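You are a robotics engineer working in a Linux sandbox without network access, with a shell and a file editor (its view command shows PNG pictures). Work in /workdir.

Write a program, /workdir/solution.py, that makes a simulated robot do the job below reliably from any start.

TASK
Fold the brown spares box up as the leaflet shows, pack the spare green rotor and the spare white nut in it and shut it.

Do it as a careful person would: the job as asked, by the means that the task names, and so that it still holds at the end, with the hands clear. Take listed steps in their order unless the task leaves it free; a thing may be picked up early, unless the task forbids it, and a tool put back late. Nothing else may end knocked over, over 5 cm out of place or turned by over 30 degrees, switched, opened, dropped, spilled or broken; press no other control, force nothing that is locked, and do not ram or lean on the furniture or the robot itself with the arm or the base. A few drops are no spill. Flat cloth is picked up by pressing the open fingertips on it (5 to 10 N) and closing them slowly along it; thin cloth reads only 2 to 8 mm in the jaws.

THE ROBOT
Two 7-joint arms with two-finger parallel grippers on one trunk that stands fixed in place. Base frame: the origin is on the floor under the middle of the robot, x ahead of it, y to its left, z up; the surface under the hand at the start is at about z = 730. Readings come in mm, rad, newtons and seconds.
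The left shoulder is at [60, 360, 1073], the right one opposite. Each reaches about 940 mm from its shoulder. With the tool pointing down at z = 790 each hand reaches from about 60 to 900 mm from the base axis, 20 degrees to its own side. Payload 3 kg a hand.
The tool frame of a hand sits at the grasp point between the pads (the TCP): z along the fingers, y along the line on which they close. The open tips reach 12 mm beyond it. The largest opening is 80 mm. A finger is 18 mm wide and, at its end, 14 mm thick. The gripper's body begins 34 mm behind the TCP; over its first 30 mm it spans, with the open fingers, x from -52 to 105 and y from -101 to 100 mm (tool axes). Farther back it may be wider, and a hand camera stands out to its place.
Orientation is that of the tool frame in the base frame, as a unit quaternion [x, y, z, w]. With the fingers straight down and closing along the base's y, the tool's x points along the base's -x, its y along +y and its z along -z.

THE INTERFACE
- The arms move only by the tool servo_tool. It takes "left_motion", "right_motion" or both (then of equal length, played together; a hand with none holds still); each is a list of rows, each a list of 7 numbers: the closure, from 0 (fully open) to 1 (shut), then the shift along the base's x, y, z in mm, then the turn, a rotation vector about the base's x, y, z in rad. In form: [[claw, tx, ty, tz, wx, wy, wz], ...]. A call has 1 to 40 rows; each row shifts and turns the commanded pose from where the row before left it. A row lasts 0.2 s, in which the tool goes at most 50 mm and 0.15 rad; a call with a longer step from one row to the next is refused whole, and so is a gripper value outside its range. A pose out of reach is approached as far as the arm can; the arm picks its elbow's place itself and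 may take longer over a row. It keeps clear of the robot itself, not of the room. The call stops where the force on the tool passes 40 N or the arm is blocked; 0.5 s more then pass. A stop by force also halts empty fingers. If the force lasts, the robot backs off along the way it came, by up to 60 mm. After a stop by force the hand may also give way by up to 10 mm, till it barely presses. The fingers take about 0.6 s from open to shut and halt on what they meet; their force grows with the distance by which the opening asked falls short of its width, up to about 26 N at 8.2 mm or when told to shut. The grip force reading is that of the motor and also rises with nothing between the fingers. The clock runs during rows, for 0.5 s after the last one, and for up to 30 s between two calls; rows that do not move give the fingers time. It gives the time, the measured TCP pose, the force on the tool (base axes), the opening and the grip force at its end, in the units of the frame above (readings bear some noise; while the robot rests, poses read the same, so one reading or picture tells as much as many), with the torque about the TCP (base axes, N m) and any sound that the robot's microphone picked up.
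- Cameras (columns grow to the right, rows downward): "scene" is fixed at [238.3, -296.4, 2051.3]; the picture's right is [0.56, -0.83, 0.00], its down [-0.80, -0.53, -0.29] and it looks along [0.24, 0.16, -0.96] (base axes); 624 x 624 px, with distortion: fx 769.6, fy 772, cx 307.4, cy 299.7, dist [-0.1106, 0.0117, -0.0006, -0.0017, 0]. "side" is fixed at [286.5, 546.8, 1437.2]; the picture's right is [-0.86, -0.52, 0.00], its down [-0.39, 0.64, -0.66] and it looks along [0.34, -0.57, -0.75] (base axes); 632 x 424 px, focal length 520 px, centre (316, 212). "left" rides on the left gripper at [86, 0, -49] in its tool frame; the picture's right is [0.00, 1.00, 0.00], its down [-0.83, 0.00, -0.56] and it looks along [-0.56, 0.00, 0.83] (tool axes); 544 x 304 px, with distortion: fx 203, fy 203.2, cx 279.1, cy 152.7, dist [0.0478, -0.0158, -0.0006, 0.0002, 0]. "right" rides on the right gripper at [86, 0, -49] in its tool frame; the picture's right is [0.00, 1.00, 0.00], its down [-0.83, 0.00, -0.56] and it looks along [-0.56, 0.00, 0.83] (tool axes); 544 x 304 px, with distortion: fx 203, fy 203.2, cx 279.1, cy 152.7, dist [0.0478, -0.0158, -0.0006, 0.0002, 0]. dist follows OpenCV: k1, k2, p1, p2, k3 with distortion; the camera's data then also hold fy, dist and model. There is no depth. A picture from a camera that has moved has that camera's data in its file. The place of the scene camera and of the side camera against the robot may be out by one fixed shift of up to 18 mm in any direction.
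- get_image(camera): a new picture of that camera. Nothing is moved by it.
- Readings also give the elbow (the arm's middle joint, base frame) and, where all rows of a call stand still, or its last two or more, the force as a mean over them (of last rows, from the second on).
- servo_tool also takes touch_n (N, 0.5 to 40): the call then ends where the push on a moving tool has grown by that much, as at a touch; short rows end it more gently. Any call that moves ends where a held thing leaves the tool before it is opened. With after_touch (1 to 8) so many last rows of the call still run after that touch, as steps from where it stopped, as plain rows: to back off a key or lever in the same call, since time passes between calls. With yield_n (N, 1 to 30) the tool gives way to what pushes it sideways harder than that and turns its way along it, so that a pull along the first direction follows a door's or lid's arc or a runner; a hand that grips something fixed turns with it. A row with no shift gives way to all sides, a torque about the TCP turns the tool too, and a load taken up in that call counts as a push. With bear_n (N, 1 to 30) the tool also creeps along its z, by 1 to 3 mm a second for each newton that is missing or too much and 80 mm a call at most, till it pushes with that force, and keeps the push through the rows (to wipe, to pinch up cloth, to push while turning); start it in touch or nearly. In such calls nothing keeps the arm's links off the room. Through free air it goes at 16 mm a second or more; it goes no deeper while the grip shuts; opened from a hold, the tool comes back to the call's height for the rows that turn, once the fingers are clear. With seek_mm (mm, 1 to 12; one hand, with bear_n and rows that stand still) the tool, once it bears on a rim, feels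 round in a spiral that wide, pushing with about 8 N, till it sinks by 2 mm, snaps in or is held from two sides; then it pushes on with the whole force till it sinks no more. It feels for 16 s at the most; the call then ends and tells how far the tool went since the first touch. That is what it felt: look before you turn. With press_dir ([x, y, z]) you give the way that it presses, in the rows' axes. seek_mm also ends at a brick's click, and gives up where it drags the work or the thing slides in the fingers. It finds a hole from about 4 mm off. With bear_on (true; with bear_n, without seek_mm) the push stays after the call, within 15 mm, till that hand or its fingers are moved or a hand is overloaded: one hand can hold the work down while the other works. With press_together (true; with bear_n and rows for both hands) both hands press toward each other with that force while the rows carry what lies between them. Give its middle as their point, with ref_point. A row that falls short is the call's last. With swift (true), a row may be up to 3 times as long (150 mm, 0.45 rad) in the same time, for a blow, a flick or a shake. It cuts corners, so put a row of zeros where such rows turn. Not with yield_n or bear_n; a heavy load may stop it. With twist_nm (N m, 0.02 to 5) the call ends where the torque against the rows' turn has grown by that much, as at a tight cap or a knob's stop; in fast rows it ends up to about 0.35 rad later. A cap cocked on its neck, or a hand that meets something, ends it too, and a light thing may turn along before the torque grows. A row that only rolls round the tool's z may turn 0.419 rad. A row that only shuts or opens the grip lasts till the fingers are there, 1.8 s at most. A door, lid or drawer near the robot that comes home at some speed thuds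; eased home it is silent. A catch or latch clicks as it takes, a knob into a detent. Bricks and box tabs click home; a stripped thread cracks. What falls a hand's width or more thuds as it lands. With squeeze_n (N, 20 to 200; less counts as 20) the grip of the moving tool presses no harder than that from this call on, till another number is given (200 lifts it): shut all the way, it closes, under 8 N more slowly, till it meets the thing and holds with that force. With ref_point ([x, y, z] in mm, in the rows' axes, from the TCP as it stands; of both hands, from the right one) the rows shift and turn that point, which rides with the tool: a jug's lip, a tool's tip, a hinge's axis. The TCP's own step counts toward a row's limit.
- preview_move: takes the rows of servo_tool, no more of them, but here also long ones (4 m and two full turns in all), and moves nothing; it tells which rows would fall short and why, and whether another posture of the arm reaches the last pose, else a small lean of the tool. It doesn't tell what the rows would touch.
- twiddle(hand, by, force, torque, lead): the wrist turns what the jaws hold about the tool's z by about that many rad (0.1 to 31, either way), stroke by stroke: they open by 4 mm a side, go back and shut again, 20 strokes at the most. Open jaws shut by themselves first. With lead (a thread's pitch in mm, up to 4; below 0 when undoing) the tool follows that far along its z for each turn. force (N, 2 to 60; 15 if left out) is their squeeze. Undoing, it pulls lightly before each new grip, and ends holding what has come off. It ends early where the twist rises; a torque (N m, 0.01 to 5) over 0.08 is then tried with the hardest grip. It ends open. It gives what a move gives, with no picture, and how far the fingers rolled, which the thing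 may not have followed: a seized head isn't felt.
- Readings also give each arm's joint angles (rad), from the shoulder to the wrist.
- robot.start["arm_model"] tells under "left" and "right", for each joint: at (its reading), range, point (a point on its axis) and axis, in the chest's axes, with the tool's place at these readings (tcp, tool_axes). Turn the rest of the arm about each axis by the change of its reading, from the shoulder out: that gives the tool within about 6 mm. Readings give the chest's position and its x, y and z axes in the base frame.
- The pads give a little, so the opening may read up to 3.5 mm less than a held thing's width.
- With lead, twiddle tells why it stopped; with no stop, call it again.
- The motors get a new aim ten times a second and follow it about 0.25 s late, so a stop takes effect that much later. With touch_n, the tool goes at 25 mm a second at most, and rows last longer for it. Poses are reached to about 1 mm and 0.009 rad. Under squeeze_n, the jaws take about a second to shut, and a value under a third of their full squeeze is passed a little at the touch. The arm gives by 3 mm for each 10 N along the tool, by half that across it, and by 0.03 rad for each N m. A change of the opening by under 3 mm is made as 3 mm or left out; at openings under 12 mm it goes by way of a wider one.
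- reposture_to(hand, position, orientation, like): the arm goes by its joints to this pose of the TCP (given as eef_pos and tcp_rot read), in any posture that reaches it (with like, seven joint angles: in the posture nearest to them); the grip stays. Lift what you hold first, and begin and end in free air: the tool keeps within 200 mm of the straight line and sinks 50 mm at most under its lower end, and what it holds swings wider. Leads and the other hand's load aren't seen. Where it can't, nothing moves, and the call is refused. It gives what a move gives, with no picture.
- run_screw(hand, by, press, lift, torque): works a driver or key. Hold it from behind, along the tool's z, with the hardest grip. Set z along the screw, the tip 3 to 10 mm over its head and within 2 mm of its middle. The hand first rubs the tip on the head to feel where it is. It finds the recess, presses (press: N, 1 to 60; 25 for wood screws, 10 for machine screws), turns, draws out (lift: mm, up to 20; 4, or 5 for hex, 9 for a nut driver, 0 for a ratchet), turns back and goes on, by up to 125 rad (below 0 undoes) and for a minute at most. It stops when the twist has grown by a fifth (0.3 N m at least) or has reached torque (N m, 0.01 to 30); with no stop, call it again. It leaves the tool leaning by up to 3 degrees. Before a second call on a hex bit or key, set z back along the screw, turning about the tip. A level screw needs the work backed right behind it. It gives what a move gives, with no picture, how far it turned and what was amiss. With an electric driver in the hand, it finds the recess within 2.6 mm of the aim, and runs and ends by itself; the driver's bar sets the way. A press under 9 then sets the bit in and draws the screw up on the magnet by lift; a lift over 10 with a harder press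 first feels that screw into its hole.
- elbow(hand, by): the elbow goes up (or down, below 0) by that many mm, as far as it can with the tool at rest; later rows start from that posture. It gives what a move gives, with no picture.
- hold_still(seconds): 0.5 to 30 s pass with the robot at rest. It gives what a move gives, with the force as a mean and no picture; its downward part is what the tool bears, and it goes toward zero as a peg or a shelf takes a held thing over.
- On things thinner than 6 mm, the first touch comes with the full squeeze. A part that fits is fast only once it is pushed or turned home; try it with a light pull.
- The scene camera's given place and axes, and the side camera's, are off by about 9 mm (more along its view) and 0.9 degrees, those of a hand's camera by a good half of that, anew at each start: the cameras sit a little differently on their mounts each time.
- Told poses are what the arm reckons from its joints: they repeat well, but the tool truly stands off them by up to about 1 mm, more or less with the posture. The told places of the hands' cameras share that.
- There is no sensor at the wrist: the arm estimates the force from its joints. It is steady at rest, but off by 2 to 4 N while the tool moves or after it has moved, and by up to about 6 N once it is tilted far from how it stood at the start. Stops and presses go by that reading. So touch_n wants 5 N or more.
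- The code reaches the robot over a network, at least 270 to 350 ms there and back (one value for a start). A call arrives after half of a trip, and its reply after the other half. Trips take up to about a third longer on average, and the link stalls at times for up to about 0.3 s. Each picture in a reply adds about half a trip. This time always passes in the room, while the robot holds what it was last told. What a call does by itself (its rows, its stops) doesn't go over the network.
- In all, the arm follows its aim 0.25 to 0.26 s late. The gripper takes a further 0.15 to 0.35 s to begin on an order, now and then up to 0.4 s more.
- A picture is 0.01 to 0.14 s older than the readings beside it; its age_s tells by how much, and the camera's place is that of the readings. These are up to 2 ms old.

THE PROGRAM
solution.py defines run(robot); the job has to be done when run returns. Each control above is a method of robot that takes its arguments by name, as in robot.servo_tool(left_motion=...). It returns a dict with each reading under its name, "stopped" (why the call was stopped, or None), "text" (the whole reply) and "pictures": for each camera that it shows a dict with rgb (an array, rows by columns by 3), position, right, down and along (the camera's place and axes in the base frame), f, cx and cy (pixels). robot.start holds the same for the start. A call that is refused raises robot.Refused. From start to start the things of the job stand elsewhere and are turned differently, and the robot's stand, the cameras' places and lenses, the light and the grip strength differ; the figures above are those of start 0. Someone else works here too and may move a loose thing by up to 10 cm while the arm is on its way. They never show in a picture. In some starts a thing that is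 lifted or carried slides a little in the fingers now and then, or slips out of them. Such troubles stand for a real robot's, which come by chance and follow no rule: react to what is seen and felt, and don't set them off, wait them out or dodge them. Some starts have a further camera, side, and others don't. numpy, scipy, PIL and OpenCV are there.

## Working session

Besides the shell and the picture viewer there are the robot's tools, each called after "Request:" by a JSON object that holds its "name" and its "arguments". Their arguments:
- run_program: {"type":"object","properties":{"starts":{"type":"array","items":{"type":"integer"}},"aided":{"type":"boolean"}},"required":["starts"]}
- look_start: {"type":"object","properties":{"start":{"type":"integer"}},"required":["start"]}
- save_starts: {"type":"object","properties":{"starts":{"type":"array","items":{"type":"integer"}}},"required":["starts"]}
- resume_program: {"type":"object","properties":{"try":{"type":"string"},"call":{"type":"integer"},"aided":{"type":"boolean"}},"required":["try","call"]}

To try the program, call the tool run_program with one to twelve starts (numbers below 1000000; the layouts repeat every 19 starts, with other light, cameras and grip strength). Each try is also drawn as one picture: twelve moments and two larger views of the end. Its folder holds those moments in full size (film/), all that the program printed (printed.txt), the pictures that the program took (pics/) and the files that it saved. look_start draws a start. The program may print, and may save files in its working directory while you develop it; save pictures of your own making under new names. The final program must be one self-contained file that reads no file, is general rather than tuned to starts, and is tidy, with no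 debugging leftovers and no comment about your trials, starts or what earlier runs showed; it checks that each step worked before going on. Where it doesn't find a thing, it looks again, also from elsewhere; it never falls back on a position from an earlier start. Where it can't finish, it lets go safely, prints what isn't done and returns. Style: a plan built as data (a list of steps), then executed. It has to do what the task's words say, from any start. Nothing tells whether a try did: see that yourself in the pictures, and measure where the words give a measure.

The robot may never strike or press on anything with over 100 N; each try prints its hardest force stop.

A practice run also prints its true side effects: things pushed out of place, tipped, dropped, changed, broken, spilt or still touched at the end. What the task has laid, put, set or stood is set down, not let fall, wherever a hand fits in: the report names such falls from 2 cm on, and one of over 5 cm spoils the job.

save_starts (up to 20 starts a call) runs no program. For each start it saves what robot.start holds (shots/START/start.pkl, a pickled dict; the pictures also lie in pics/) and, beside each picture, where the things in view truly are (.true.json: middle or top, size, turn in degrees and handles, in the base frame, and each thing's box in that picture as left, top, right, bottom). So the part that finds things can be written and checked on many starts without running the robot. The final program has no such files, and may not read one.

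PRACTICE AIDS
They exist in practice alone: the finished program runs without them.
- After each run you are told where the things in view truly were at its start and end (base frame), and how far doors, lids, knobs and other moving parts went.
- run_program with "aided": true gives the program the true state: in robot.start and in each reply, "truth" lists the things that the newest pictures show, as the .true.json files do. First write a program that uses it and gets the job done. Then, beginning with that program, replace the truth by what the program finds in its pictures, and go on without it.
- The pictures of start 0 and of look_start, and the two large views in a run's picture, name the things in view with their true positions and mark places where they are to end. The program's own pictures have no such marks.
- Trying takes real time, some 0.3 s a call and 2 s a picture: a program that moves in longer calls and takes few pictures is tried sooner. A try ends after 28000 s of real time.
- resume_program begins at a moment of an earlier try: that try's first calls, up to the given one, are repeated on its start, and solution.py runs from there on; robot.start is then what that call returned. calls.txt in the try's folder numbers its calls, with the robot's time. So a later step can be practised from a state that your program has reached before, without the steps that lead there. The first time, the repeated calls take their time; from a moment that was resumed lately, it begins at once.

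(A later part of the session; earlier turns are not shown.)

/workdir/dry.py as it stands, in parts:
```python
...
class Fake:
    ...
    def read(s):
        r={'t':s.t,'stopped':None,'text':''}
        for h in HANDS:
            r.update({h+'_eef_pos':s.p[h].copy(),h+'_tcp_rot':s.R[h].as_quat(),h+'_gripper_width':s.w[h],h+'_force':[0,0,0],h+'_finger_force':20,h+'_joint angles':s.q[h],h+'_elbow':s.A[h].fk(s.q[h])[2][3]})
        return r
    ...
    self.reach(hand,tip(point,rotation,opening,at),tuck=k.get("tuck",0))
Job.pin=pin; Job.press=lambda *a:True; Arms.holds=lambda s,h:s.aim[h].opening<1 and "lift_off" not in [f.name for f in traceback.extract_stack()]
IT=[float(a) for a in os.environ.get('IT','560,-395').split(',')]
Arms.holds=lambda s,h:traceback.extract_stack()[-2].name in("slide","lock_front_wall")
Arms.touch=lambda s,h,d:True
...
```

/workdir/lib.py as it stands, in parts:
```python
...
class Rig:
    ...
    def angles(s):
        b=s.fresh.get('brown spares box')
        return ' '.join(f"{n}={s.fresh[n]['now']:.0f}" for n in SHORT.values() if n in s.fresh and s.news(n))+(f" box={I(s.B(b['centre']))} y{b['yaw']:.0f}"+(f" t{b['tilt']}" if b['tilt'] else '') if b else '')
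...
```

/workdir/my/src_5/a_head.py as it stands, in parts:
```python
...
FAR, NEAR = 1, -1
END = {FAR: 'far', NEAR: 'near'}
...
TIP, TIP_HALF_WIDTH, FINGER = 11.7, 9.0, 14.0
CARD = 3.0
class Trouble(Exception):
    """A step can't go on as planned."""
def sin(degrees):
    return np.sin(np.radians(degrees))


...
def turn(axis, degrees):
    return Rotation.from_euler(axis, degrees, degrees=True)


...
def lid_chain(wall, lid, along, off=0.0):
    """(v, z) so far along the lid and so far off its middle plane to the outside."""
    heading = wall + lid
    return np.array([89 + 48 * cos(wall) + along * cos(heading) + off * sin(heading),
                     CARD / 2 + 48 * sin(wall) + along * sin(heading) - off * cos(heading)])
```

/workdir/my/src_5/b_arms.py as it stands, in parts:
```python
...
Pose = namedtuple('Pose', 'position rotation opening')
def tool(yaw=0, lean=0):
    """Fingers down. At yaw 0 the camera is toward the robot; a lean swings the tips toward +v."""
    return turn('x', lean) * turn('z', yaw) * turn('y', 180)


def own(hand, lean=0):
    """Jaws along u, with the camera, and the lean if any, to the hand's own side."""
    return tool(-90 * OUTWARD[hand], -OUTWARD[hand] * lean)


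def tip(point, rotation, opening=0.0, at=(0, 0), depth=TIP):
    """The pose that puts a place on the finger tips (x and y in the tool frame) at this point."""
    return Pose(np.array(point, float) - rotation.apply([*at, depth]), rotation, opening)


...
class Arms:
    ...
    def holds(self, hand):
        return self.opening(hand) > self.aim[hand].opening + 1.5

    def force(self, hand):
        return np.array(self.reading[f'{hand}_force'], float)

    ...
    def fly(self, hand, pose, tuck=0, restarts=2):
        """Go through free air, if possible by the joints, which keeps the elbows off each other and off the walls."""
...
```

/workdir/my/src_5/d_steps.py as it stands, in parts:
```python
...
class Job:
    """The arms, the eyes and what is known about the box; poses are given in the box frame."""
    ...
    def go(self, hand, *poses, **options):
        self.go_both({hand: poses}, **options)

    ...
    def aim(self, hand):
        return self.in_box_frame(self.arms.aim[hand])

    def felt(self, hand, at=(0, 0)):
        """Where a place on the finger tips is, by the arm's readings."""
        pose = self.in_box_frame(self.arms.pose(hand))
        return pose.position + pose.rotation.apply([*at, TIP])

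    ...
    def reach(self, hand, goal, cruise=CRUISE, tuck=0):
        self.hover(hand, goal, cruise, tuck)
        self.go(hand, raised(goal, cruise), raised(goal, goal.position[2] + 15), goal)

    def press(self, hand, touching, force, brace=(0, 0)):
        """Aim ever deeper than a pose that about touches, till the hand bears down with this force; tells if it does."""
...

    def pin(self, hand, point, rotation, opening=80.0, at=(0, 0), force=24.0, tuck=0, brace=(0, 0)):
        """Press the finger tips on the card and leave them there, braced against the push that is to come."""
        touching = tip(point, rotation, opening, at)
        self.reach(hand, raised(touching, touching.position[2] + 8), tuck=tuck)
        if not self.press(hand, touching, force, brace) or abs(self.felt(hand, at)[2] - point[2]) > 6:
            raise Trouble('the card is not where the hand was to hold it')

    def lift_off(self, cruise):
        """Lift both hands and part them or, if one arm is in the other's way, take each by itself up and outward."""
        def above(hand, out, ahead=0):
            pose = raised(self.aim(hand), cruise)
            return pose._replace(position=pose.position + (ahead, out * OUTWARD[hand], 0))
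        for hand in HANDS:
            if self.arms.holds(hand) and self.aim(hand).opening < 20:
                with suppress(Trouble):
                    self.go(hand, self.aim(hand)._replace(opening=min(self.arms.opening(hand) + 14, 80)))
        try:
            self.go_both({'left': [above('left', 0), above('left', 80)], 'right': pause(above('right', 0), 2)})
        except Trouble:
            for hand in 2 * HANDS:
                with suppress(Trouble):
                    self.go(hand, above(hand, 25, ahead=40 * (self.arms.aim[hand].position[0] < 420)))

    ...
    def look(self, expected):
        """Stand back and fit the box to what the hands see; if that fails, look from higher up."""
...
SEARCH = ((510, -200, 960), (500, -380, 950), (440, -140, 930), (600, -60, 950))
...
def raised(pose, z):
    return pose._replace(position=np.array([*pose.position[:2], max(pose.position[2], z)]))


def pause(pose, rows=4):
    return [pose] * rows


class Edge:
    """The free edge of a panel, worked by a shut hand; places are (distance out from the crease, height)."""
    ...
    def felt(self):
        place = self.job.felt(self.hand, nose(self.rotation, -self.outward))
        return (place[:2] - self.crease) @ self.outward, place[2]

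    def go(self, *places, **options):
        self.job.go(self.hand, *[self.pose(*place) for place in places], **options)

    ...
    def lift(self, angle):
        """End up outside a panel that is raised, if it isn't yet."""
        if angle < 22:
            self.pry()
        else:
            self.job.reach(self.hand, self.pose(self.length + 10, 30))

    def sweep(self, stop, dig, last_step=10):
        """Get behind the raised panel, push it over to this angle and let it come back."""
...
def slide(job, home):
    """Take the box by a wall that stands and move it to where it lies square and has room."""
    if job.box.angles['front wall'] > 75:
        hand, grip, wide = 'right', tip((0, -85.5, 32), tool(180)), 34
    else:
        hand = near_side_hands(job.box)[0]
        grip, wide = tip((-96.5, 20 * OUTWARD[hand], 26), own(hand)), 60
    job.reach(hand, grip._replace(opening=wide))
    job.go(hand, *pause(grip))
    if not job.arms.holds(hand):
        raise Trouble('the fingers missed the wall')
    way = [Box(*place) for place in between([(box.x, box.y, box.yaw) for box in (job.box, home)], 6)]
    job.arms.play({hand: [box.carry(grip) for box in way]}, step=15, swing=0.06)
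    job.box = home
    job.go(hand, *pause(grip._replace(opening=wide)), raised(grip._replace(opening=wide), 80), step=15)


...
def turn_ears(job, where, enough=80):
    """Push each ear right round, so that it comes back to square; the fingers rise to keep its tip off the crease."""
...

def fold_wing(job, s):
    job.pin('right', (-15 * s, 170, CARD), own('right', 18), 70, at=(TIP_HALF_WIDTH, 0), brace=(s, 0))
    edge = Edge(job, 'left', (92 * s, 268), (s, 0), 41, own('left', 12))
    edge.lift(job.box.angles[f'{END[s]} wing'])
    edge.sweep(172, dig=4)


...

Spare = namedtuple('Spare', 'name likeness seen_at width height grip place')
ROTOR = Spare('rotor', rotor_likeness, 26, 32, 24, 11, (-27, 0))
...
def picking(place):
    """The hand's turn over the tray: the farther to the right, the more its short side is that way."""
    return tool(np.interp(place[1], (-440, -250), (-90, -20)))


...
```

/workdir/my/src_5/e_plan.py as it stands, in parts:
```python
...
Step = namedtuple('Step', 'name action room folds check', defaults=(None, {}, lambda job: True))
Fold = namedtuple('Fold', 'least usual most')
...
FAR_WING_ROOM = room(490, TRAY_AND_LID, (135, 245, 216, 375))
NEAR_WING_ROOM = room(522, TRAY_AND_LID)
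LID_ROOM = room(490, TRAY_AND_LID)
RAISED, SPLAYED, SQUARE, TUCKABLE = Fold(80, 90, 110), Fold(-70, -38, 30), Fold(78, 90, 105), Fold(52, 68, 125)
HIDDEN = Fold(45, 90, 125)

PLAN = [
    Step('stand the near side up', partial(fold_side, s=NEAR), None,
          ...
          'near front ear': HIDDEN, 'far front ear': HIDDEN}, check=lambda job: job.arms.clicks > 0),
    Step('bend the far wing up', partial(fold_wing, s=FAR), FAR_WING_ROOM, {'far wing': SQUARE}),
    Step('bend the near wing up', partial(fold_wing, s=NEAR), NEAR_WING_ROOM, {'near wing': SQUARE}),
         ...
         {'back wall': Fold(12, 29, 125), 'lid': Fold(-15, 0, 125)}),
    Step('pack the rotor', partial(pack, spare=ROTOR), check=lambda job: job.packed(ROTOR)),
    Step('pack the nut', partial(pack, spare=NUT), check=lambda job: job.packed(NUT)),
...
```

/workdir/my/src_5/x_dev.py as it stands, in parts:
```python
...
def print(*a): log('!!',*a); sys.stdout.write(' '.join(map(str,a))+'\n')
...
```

```bash
cd /workdir; sed -n 37,45p kin.py; python3 - <<'EOF'
p='src/d_steps.py'; s=open(p).read()
a=s.index("def fold_wing(job"); b=s.index("Spare = namedtuple")
s=s[:a]+'''def rolled(angle, opening=0.0):
    """The left hand on the front wall, with the tray rolled up by this angle about the back wall's crease."""
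    grip, crease, roll = tip((0, -85.5, 32), tool(), opening), np.array([0, 89, CARD / 2]), turn('x', -angle)
    return Pose(crease + (0, 0, sin(angle)) + roll.apply(grip.position - crease), roll * grip.rotation, opening)


def fold_back_wall(job):
    """Roll the tray up by its front wall, so that the table folds the back wall against the sides, and lower it again."""
    def roll_to(angle):
        now = -job.aim('left').rotation.as_euler('yxz', degrees=True)[1]
        job.go('left', *map(rolled, np.linspace(now, angle, 2 + int(abs(angle - now) / 4))[1:]), step=16, squeeze_n=20)

    job.arms.fly('right', Pose(np.array(SEARCH[1], float), picking(SEARCH[1]), 80))
    job.take_wall('left', rolled(0), 34)
    idle = job.arms.force('left')
    try:
        roll_to(26)
        free = np.linalg.norm(job.arms.force('left') - idle) < 10
        if free:
            roll_to(87)
    finally:
        roll_to(0)
        job.leave_wall('left', rolled(0), 34)
    if not free:
        job.look({'back wall': 0})
        turn_ears(job, 'back', enough=180)
        raise Trouble('a back ear was in the way')


def pin_lid(job, u, brace):
    """Press the lid, which the creased back wall holds up, down along its arc and pin it."""
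    hold = dict(rotation=own('right', 18), opening=70, at=(TIP_HALF_WIDTH, 0))
    way = [tip((u, *lid_chain(wall, 0, 33, -CARD / 2)), **hold) for wall in np.linspace(job.box.angles['back wall'] + 8, 6, 5)]
    job.reach('right', way[0])
    job.go('right', *way, step=10)
    job.bear_down('right', (u, 170, CARD), brace=brace, **hold)


def fold_wing(job, s):
    pin_lid(job, -15 * s, (s, 0))
    edge = Edge(job, 'left', (92 * s, 268), (s, 0), 41, own('left', 12))
    edge.lift(job.box.angles[f'{END[s]} wing'])
    edge.sweep(172, dig=4)


def fold_flap(job):
    """The flap is left short of square: its spring against the front wall is what keeps the lid shut."""
    pin_lid(job, 0, (0, 1))
    edge = Edge(job, 'left', (0, 305.6), (0, 1), 40.4, tool())
    edge.lift(job.box.angles['flap'])
    edge.rotation, edge.lowest = own('left', 12), 6
    edge.sweep(128, dig=2)


'''+s[b:]
a=s.index("    def pin(self"); b=s.index("    def lift_off(self")
s=s[:a]+'''    def bear_down(self, hand, point, rotation, opening=80.0, at=(0, 0), force=24.0, brace=(0, 0)):
        """Press the finger tips on the card and leave them there, braced against the push that is to come."""
        borne = self.press(hand, tip(point, rotation, opening, at), force, brace)
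        if not borne or abs(self.felt(hand, at)[2] - point[2]) > 6:
            raise Trouble('the card is not where the hand was to hold it')

    def pin(self, hand, point, rotation, opening=80.0, at=(0, 0), tuck=0, **push):
        self.reach(hand, tip(np.add(point, (0, 0, 8)), rotation, opening, at), tuck=tuck)
        self.bear_down(hand, point, rotation, opening, at, **push)

    def take_wall(self, hand, grip, wide):
        self.reach(hand, grip._replace(opening=wide))
        self.go(hand, *pause(grip))
        if not self.arms.holds(hand):
            raise Trouble('the fingers missed the wall')

    def leave_wall(self, hand, grip, wide):
        loose = grip._replace(opening=wide)
        self.go(hand, *pause(loose), raised(loose, 80), step=15)

'''+s[b:]
s=s.replace('''    job.reach(hand, grip._replace(opening=wide))
    job.go(hand, *pause(grip))
    if not job.arms.holds(hand):
        raise Trouble('the fingers missed the wall')
''','''    job.take_wall(hand, grip, wide)
''')
s=s.replace('''    job.go(hand, *pause(grip._replace(opening=wide)), raised(grip._replace(opening=wide), 80), step=15)
''','''    job.leave_wall(hand, grip, wide)
''')
open(p,'w').write(s)
p='src/e_plan.py'; s=open(p).read()
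a=s.index("    Step('bend the far wing up'"); b=s.index("    Step('pack the rotor'")
s=s[:a]+'''    Step('fold the back wall', fold_back_wall, FAR_WING_ROOM, SPRUNG_BACK),
    Step('bend the far wing up', partial(fold_wing, s=FAR), FAR_WING_ROOM, {**SPRUNG_BACK, 'far wing': SQUARE}),
    Step('bend the near wing up', partial(fold_wing, s=NEAR), NEAR_WING_ROOM, {**SPRUNG_BACK, 'near wing': SQUARE}),
    Step('bend the flap up', fold_flap, LID_ROOM, {**SPRUNG_BACK, 'flap': TUCKABLE}),
'''+s[b:]
s=s.replace("HIDDEN = Fold(45, 90, 125)\n","HIDDEN = Fold(45, 90, 125)\nSPRUNG_BACK = {'back wall': Fold(12, 29, 125), 'lid': Fold(-15, -4, 125)}\n")
open(p,'w').write(s)
s=open('dry.py').read()
s=s.replace('Job.pin=pin;','Job.bear_down=lambda *a,**k:None; Job.pin=pin;').replace('("slide","lock_front_wall")','("take_wall","lock_front_wall")')
open('dry.py','w').write(s)
EOF
python3 -c "
import sys; sys.argv=['x']; exec(open('dry.py').read().split('def swivel')[0]); print([(-rolled(a).rotation.as_euler('yxz',degrees=True)[1]).round(1) for a in (0,26,87)], rolled(87).position)"
python3 dry.py 490,100 495,20 535,20 580,-20 "back wall" -v
```

```text
def hand_boxes(w=0.):
    """(lo,hi) boxes in the tool frame"""
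    g=w/2
    B=[((-9,g,-8),(9,g+14,11.7)),((-9,-g-14,-8),(9,-g,11.7)),
       ((-10.5,g,-34),(10.5,g+26,-8)),((-10.5,-g-26,-34),(10.5,-g,-8)),
       ((-22,-101,-50),(22,100,-34)),((-32,-103,-112),(32,101,-50)),
       ((-52,-22,-93),(-29,22,-49)),((30,-22,-70),(105,22,-38)),
       ((-40,-40,-160),(40,40,-100))]
    return [(np.array(a,float),np.array(b,float)) for a,b in B]
[np.float64(-0.0), np.float64(26.0), np.float64(87.0)] [ -0. 122. 179.]
--- box 490.0 100.0
survey                    18s  sink 52 (flyl<pictures_from)
fold the back wall        30s  elbowL 676 (roll_to) sink 54 (flyr<stand_back)
total 48
--- box 495.0 20.0
survey                    18s  sink 52 (flyl<pictures_from)
fold the back wall        30s  elbowL 655 (roll_to) sink 34 (flyr<stand_back)
total 48
--- box 535.0 20.0
survey                    18s  sink 52 (flyl<pictures_from)
fold the back wall        30s  elbowL 641 (roll_to) sink 31 (flyr<stand_back)
total 48
--- box 580.0 -20.0
survey                    18s  sink 52 (flyl<pictures_from)
fold the back wall        30s  sink 21 (flyr<stand_back)
total 48
```

```bash
cd /workdir; ls; ls src my; wc -l src/*.py solution.py; cat B
```

```text
B
__pycache__
build.py
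card.py
dry.py
kin.py
lib.py
my
pics
prim.py
runs
shots
solution.py
src
start0
my:
A
C
D
E
E2
G
L
S
T
T2
a.png
b.png
cal.pkl
cal.py
chain.py
chroma.py
close_v1.py
close_v2.py
ds.py
gap.py
homes.py
lay.py
leaf0.png
leaf1.png
leaf2.png
leaf3.png
leaf4.png
leaf5.png
leaf6.png
leaf7.png
leaf8.png
leafs.png
looks.py
o4.py
ortho.py
ortho2.py
ortho3.py
post.py
reach.py
rooms.py
sc0.png
sc1.png
scenes0.png
scenes1.png
scenes2.png
show.py
spots.py
spots2.py
src_0
src_1
src_2
src_3
src_4
src_5
stiff.py
tab.py
v.png
v1.py
v2.py
v3.py
v4.py
v5.py
v6.py
v7.py

src:
a_head.py
b_arms.py
c_vision.py
d_steps.py
dev.py
e_plan.py
t.py
x_aided.py
x_dev.py
   189 src/a_head.py
   171 src/b_arms.py
   243 src/c_vision.py
   520 src/d_steps.py
    66 src/dev.py
    90 src/e_plan.py
     8 src/t.py
    33 src/x_aided.py
    40 src/x_dev.py
  1193 solution.py
  2553 total
#!/bin/bash
cd /workdir && python3 build.py a_head b_arms c_vision d_steps e_plan dev x_dev "$@" && python3 -c "import solution"
```

```bash
cd /workdir; cat src/a_head.py src/b_arms.py
```

```text
"""Fold the brown spares box, pack the rotor and the nut in it and shut it.

One hand pins the card while the other lifts a panel and bends it well past its place, so that it springs back
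to about where it belongs. After every step both hand cameras look at the box, and a hinged model of the blank
is fitted to its outline: that gives the pose for the next step and tells whether the last one worked.

Box frame (mm): origin on the table under the middle of the base, u away from the robot, v toward the lid, z up.
Angles are in degrees; a panel that lies flat with its parent is at 0.
"""
import re
from collections import namedtuple
from contextlib import suppress
from functools import partial

import cv2
import numpy as np
from scipy.optimize import least_squares
from scipy.spatial.transform import Rotation

HANDS = ('left', 'right')
OUTWARD = {'left': 1, 'right': -1}
FAR, NEAR = 1, -1
END = {FAR: 'far', NEAR: 'near'}
TABLE_Z = 730.0
TIP, TIP_HALF_WIDTH, FINGER = 11.7, 9.0, 14.0
CARD = 3.0


class Trouble(Exception):
    """A step can't go on as planned."""


def sin(degrees):
    return np.sin(np.radians(degrees))


def cos(degrees):
    return np.cos(np.radians(degrees))


def turn(axis, degrees):
    return Rotation.from_euler(axis, degrees, degrees=True)


def between(corners, parts):
    """The corners of a path with each leg cut into so many parts, without the first corner."""
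    return [point for a, b in zip(corners, corners[1:]) for point in np.linspace(a, b, parts + 1)[1:]]


# ---------------------------------------------------------------------------------------------- the blank

Panel = namedtuple('Panel', 'parent hinge outward outline')


def blank_panels():
    """The die cut, parents before their children."""
    def strip(half, start, end):
        return [(-half, start), (half, start), (half, end), (-half, end)]

    panels = {
        'base': Panel(None, (0, 0), (1, 0), strip(96.5, -89, 89)),
        'front wall': Panel('base', (0, -89), (0, -1), strip(97.5, -89, -137)),
        'wall top': Panel('front wall', (0, -137), (0, -1), strip(96, -137, -144)),
        'inner wall': Panel('wall top', (0, -144), (0, -1), strip(94, -144, -191)),
        'back wall': Panel('base', (0, 89), (0, 1), strip(97, 89, 137)),
        'lid': Panel('back wall', (0, 137), (0, 1), strip(92, 137, 305.6)),
        'flap': Panel('lid', (0, 305.6), (0, 1), [(-88, 305.6), (88, 305.6), (76, 346), (-76, 346)]),
    }
    for s, end in END.items():
        for name, parent, hinge, outward, outline in (
                ('side', 'base', (96.5, 0), (s, 0), [(96.5, -86), (145, -86), (145, 86), (96.5, 86)]),
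                ('front ear', f'{end} side', (120, -86), (0, -1),
                 [(99.5, -86), (99.5, -146.5), (132, -146.5), (143, -127), (143, -86)]),
                ('back ear', f'{end} side', (120, 86), (0, 1), [(99.5, 86), (143, 86), (143, 141.5), (99.5, 141.5)]),
                ('wing', 'lid', (92, 220), (s, 0),
                 [(92, 143), (108, 151), (124, 168), (133, 188), (133, 283), (92, 298)])):
            panels[f'{end} {name}'] = Panel(parent, (s * hinge[0], hinge[1]), outward, [(s * u, v) for u, v in outline])
    return panels


def covers(panel, points):
    """Which of these points of the flat blank lie on the panel."""
    corners = np.array(panel.outline, float)
    sides, offsets = np.roll(corners, -1, 0) - corners, points[:, None, :2] - corners
    hands = np.sign(sides[:, 0] * offsets[..., 1] - sides[:, 1] * offsets[..., 0])
    return np.abs(hands.sum(1)) == len(corners)


def blank_rim(spacing=9):
    """Points round each panel: the panel's number, the place, the way along and out, and the fold it lies on, if any."""
    rim = []
    for number, (name, panel) in enumerate(PANELS.items()):
        corners = np.array([(u, v, 0) for u, v in panel.outline], float)
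        for start, stop in zip(corners, np.roll(corners, -1, 0)):
            length = np.linalg.norm(stop - start)
            along, count = (stop - start) / length, int(length / spacing)
            out = np.cross(along, (0, 0, 1))
            out *= np.sign(out @ (start - corners.mean(0)))
            for share in (np.arange(count) + 0.5) / max(count, 1):
                point = start + share * (stop - start)
                beyond = [other for other in PANELS.values() if covers(other, (point + out)[None])[0]]
                if not any(other.parent == name for other in beyond):
                    rim.append((number, point, along, out, bool(beyond)))
    return Rim(*map(np.array, zip(*rim)))


Rim = namedtuple('Rim', 'panel point along out crease')
PANELS = blank_panels()
HINGES = [name for name in PANELS if name != 'base']
RIM = blank_rim()


class Box:
    """Where the box stands and how far each panel is folded."""

    def __init__(self, x, y, yaw, angles=None):
        self.x, self.y, self.yaw = x, y, yaw
        self.angles = {**dict.fromkeys(HINGES, 0.0), **(angles or {})}

    @property
    def origin(self):
        return np.array([self.x, self.y, TABLE_Z])

    def to_base(self, points):
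        return self.origin + turn('z', self.yaw).apply(points)

    def from_base(self, points):
        return turn('z', -self.yaw).apply(np.asarray(points) - self.origin)

    def carry(self, pose):
        """A hand's pose in the box frame, told in the base frame."""
        return pose._replace(position=self.to_base(pose.position), rotation=turn('z', self.yaw) * pose.rotation)

    def moved(self, dx, dy, dyaw):
        return Box(self.x + dx, self.y + dy, self.yaw + dyaw, self.angles)

    def folded(self, angles):
        return Box(self.x, self.y, self.yaw, {**self.angles, **angles})

    def possible(self, name):
        return (-60 if name.endswith('ear') else -14) < self.angles[name] < 125

    def frames(self):
        """For each panel, the turn and the shift that take its points on the flat blank to the base frame."""
        axes = [np.radians(self.angles[name]) * np.array([PANELS[name].outward[1], -PANELS[name].outward[0], 0])
                for name in HINGES]
        frames = {'base': (turn('z', self.yaw).as_matrix(), self.origin + (0, 0, CARD / 2))}
        for name, fold in zip(HINGES, Rotation.from_rotvec(axes).as_matrix()):
            (spin, shift), hinge = frames[PANELS[name].parent], np.array([*PANELS[name].hinge, 0])
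            frames[name] = spin @ fold, shift + spin @ (hinge - fold @ hinge)
        return [np.array(part) for part in zip(*frames.values())]

    def place(self, points, eye=None):
        """Where points of the flat blank, one for each of the rim's, are now; with an eye, on the face that it sees."""
        spins, shifts = (part[RIM.panel] for part in self.frames())
        placed = np.einsum('nij,nj->ni', spins, points) + shifts
        if eye is not None:
            placed += CARD / 2 * spins[..., 2] * np.sign(np.sum(spins[..., 2] * (eye - placed), 1))[:, None]
        return placed

    def shows(self, eye):
        """How much each point of the rim counts as an edge for this eye: none if hidden, half if its panel is edge-on."""
        points = self.place(RIM.point)
        shown = 1.0 * (~RIM.crease | (np.array([0, *self.angles.values()])[RIM.panel] > 45))
        for number, (panel, spin, shift) in enumerate(zip(PANELS.values(), *self.frames())):
            source, targets = (eye - shift) @ spin, (points - shift) @ spin
            behind = np.flatnonzero(targets[:, 2] * np.sign(source[2]) < -2.5)
            share = source[2] / (source[2] - targets[behind, 2:])
            shown[behind[covers(panel, source + share * (targets[behind] - source))]] = 0
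            shown[RIM.panel == number] *= np.clip(abs(source[2]) / 40, 0.5, 1)
        return shown


def front_chain(wall, top, inner, along):
    """(v, z) on the outer face of the inner wall, so far along it, for these three folds."""
    point, heading = np.array([-89, CARD / 2]), 0
    for fold, length in ((wall, 48), (top, 7), (inner, along)):
        heading += fold
        point = point + length * np.array([-cos(heading), sin(heading)])
    return point - CARD / 2 * np.array([sin(heading), cos(heading)])


def lid_chain(wall, lid, along, off=0.0):
    """(v, z) so far along the lid and so far off its middle plane to the outside."""
    heading = wall + lid
    return np.array([89 + 48 * cos(wall) + along * cos(heading) + off * sin(heading),
                     CARD / 2 + 48 * sin(wall) + along * sin(heading) - off * cos(heading)])


# ----------------------------------------------------------------------------------------------- the arms

Pose = namedtuple('Pose', 'position rotation opening')


def tool(yaw=0, lean=0):
    """Fingers down. At yaw 0 the camera is toward the robot; a lean swings the tips toward +v."""
    return turn('x', lean) * turn('z', yaw) * turn('y', 180)


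def own(hand, lean=0):
    """Jaws along u, with the camera, and the lean if any, to the hand's own side."""
    return tool(-90 * OUTWARD[hand], -OUTWARD[hand] * lean)


def tip(point, rotation, opening=0.0, at=(0, 0), depth=TIP):
    """The pose that puts a place on the finger tips (x and y in the tool frame) at this point."""
    return Pose(np.array(point, float) - rotation.apply([*at, depth]), rotation, opening)


def nose(rotation, heading, opening=0.0):
    """The place on the finger tips that comes first along a level heading."""
    x, y, _ = rotation.inv().apply([*heading, 0])
    return (np.sign(x) * TIP_HALF_WIDTH, 0) if abs(x) > abs(y) else (0, np.sign(y) * (FINGER + opening / 2))


def posture(start, hand, pose, elbow_out):
    """Joint angles that reach a pose with the elbow swung outward, but no farther from the middle than given."""
    model = {key: np.array(value, float) for key, value in start['arm_model'][hand].items()
             if key in ('at', 'range', 'point', 'axis', 'tcp', 'tool_axes')}
    easy = np.radians(EASY_JOINTS[hand])
    axes = model['axis'] / np.linalg.norm(model['axis'], axis=1, keepdims=True)

    def misfit(joints):
        spin, shift = np.eye(3), np.array(start['chest position'], float)
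        for index, joint in enumerate(Rotation.from_rotvec(axes * (joints - model['at'])[:, None]).as_matrix()):
            point = model['point'][index]
            shift, spin = shift + spin @ (point - joint @ point), spin @ joint
            if index == 3:
                rise = -OUTWARD[hand] * (spin @ axes[3])[2]
                excess = max(0, OUTWARD[hand] * (shift + spin @ point)[1] - elbow_out)
        twist = pose.rotation.inv() * Rotation.from_matrix(spin @ model['tool_axes'].T)
        return [*(shift + spin @ model['tcp'] - pose.position), *(300 * twist.as_rotvec()),
                30 * (rise - sin(SPLAY)), excess, *(3 * (joints - easy)[[0, 2]])]
    low, high = model['range'].T.copy()
    low[2] = -0.4
    guesses = [[*easy[:6], roll] for roll in (-1, 1.5)]
    return min((least_squares(misfit, guess, bounds=(low + 0.05, high - 0.05)) for guess in guesses),
               key=lambda fit: round(fit.cost)).x


EASY_JOINTS = {'left': (-60, 30, 70, 140, -45, 35, -50), 'right': (10, 22, 15, 132, -8, 32, -60)}
SPLAY = 30
ELBOW_OUT = {'left': 520, 'right': 385}


class Arms:
    """Plays paths of poses in the base frame and keeps the newest readings."""

    def __init__(self, robot):
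        self.robot = robot
        self.reading = robot.start
        self.aim = {hand: self.pose(hand) for hand in HANDS}
        self.clicks = 0

    def pose(self, hand):
        return Pose(np.array(self.reading[f'{hand}_eef_pos'], float),
                    Rotation.from_quat(self.reading[f'{hand}_tcp_rot']), self.opening(hand))

    def opening(self, hand):
        return float(np.clip(self.reading[f'{hand}_gripper_width'], 0, 80))

    def holds(self, hand):
        return self.opening(hand) > self.aim[hand].opening + 1.5

    def force(self, hand):
        return np.array(self.reading[f'{hand}_force'], float)

    def play(self, paths, step=45.0, swing=0.13, restarts=2, **options):
        """Move along the paths (of equal length) in rows of at most so many mm and rad."""
        stations = self.stations(paths, step, swing)
        while stations:
            batch = stations[:40]
            rows = {f'{hand}_motion': self.rows(self.aim[hand], [s[hand] for s in batch]) for hand in paths}
            self.servo(**rows, **options)
            stopped = self.reading['stopped']
            if stopped:
                row = re.search(r'row (\d+)', stopped)
                reached = min(int(row.group(1)), len(batch)) - 1 if row else len(batch) - 1
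                self.aim.update(batch[reached])
                self.recover(paths, restarts, 'squeeze_n' not in options if 'left the tool' in stopped else step <= 12)
                rest = {hand: [station[hand] for station in stations[reached:]] for hand in paths}
                return self.play(rest, step, swing, restarts - 1, **options)
            self.aim.update(batch[-1])
            if 'out of reach' in self.reading['text']:
                self.settle(paths)
                raise Trouble('a pose is out of reach')
            stations = stations[40:]

    def touch(self, hand, depth):
        """Sink slowly by at most so many mm; tells whether the hand met something."""
        row = [1 - self.aim[hand].opening / 80, 0, 0, -2, 0, 0, 0]
        self.servo(**{f'{hand}_motion': [row] * round(depth / 2)}, touch_n=6)
        self.settle(HANDS)
        return bool(self.reading['stopped'])

    def settle(self, hands):
        for hand in hands:
            self.aim[hand] = self.pose(hand)._replace(opening=self.aim[hand].opening)

    def recover(self, moving, restarts, harmless=False):
        """A stop eases both hands: press the holding one down again if the move is worth another try."""
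        stopped = self.reading['stopped']
        held = {hand: [self.aim[hand]] for hand in HANDS if hand not in moving}
        self.settle(HANDS)
        if not restarts or not (harmless or any(f'({hand} hand)' in stopped for hand in held)):
            raise Trouble(stopped)
        if held:
            self.play(held, step=4, restarts=0)

    def stations(self, paths, step, swing):
        """Cut the paths into rows; each station holds the poses at the end of one row."""
        stations, last = [], {hand: self.aim[hand] for hand in paths}
        for poses in zip(*paths.values()):
            goal = dict(zip(paths, poses))
            legs = {hand: self.leg(last[hand], goal[hand]) for hand in paths}
            parts = max(max(np.linalg.norm(shift) / step, np.linalg.norm(spin) / swing) for shift, spin in legs.values())
            parts = max(1, int(np.ceil(parts - 1e-6)))
            for share in np.arange(1, parts + 1) / parts:
                stations.append({hand: Pose(last[hand].position + share * shift,
                                            Rotation.from_rotvec(share * spin) * last[hand].rotation, goal[hand].opening)
                                 for hand, (shift, spin) in legs.items()})
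            last = goal
        return stations

    @staticmethod
    def leg(start, goal):
        return goal.position - start.position, (goal.rotation * start.rotation.inv()).as_rotvec()

    def rows(self, start, poses):
        return [[float(1 - goal.opening / 80), *map(float, np.concatenate(self.leg(last, goal)))]
                for last, goal in zip([start] + poses, poses)]

    def servo(self, **arguments):
        try:
            self.take(self.robot.servo_tool(**arguments))
        except self.robot.Refused as refusal:
            raise Trouble(refusal) from refusal

    def take(self, reading):
        self.reading = reading
        self.clicks += ''.join(re.findall(r'heard:.*', reading['text'])).count('click')

    def fly(self, hand, pose, tuck=0, restarts=2):
        """Go through free air, if possible by the joints, which keeps the elbows off each other and off the walls."""
        pose = pose._replace(opening=self.aim[hand].opening)
        joints = posture(self.robot.start, hand, pose, ELBOW_OUT[hand] - tuck)
        try:
            self.take(self.robot.reposture_to(hand=hand, position=pose.position.tolist(),
                                              orientation=pose.rotation.as_quat().tolist(), like=joints.tolist()))
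        except self.robot.Refused:
            return self.play({hand: [pose]})
        if self.reading['stopped']:
            self.recover([hand], restarts)
            return self.fly(hand, pose, tuck, restarts - 1)
        self.aim[hand] = pose

    def picture(self, camera):
        return self.robot.get_image(camera=camera)['pictures'][camera]
```

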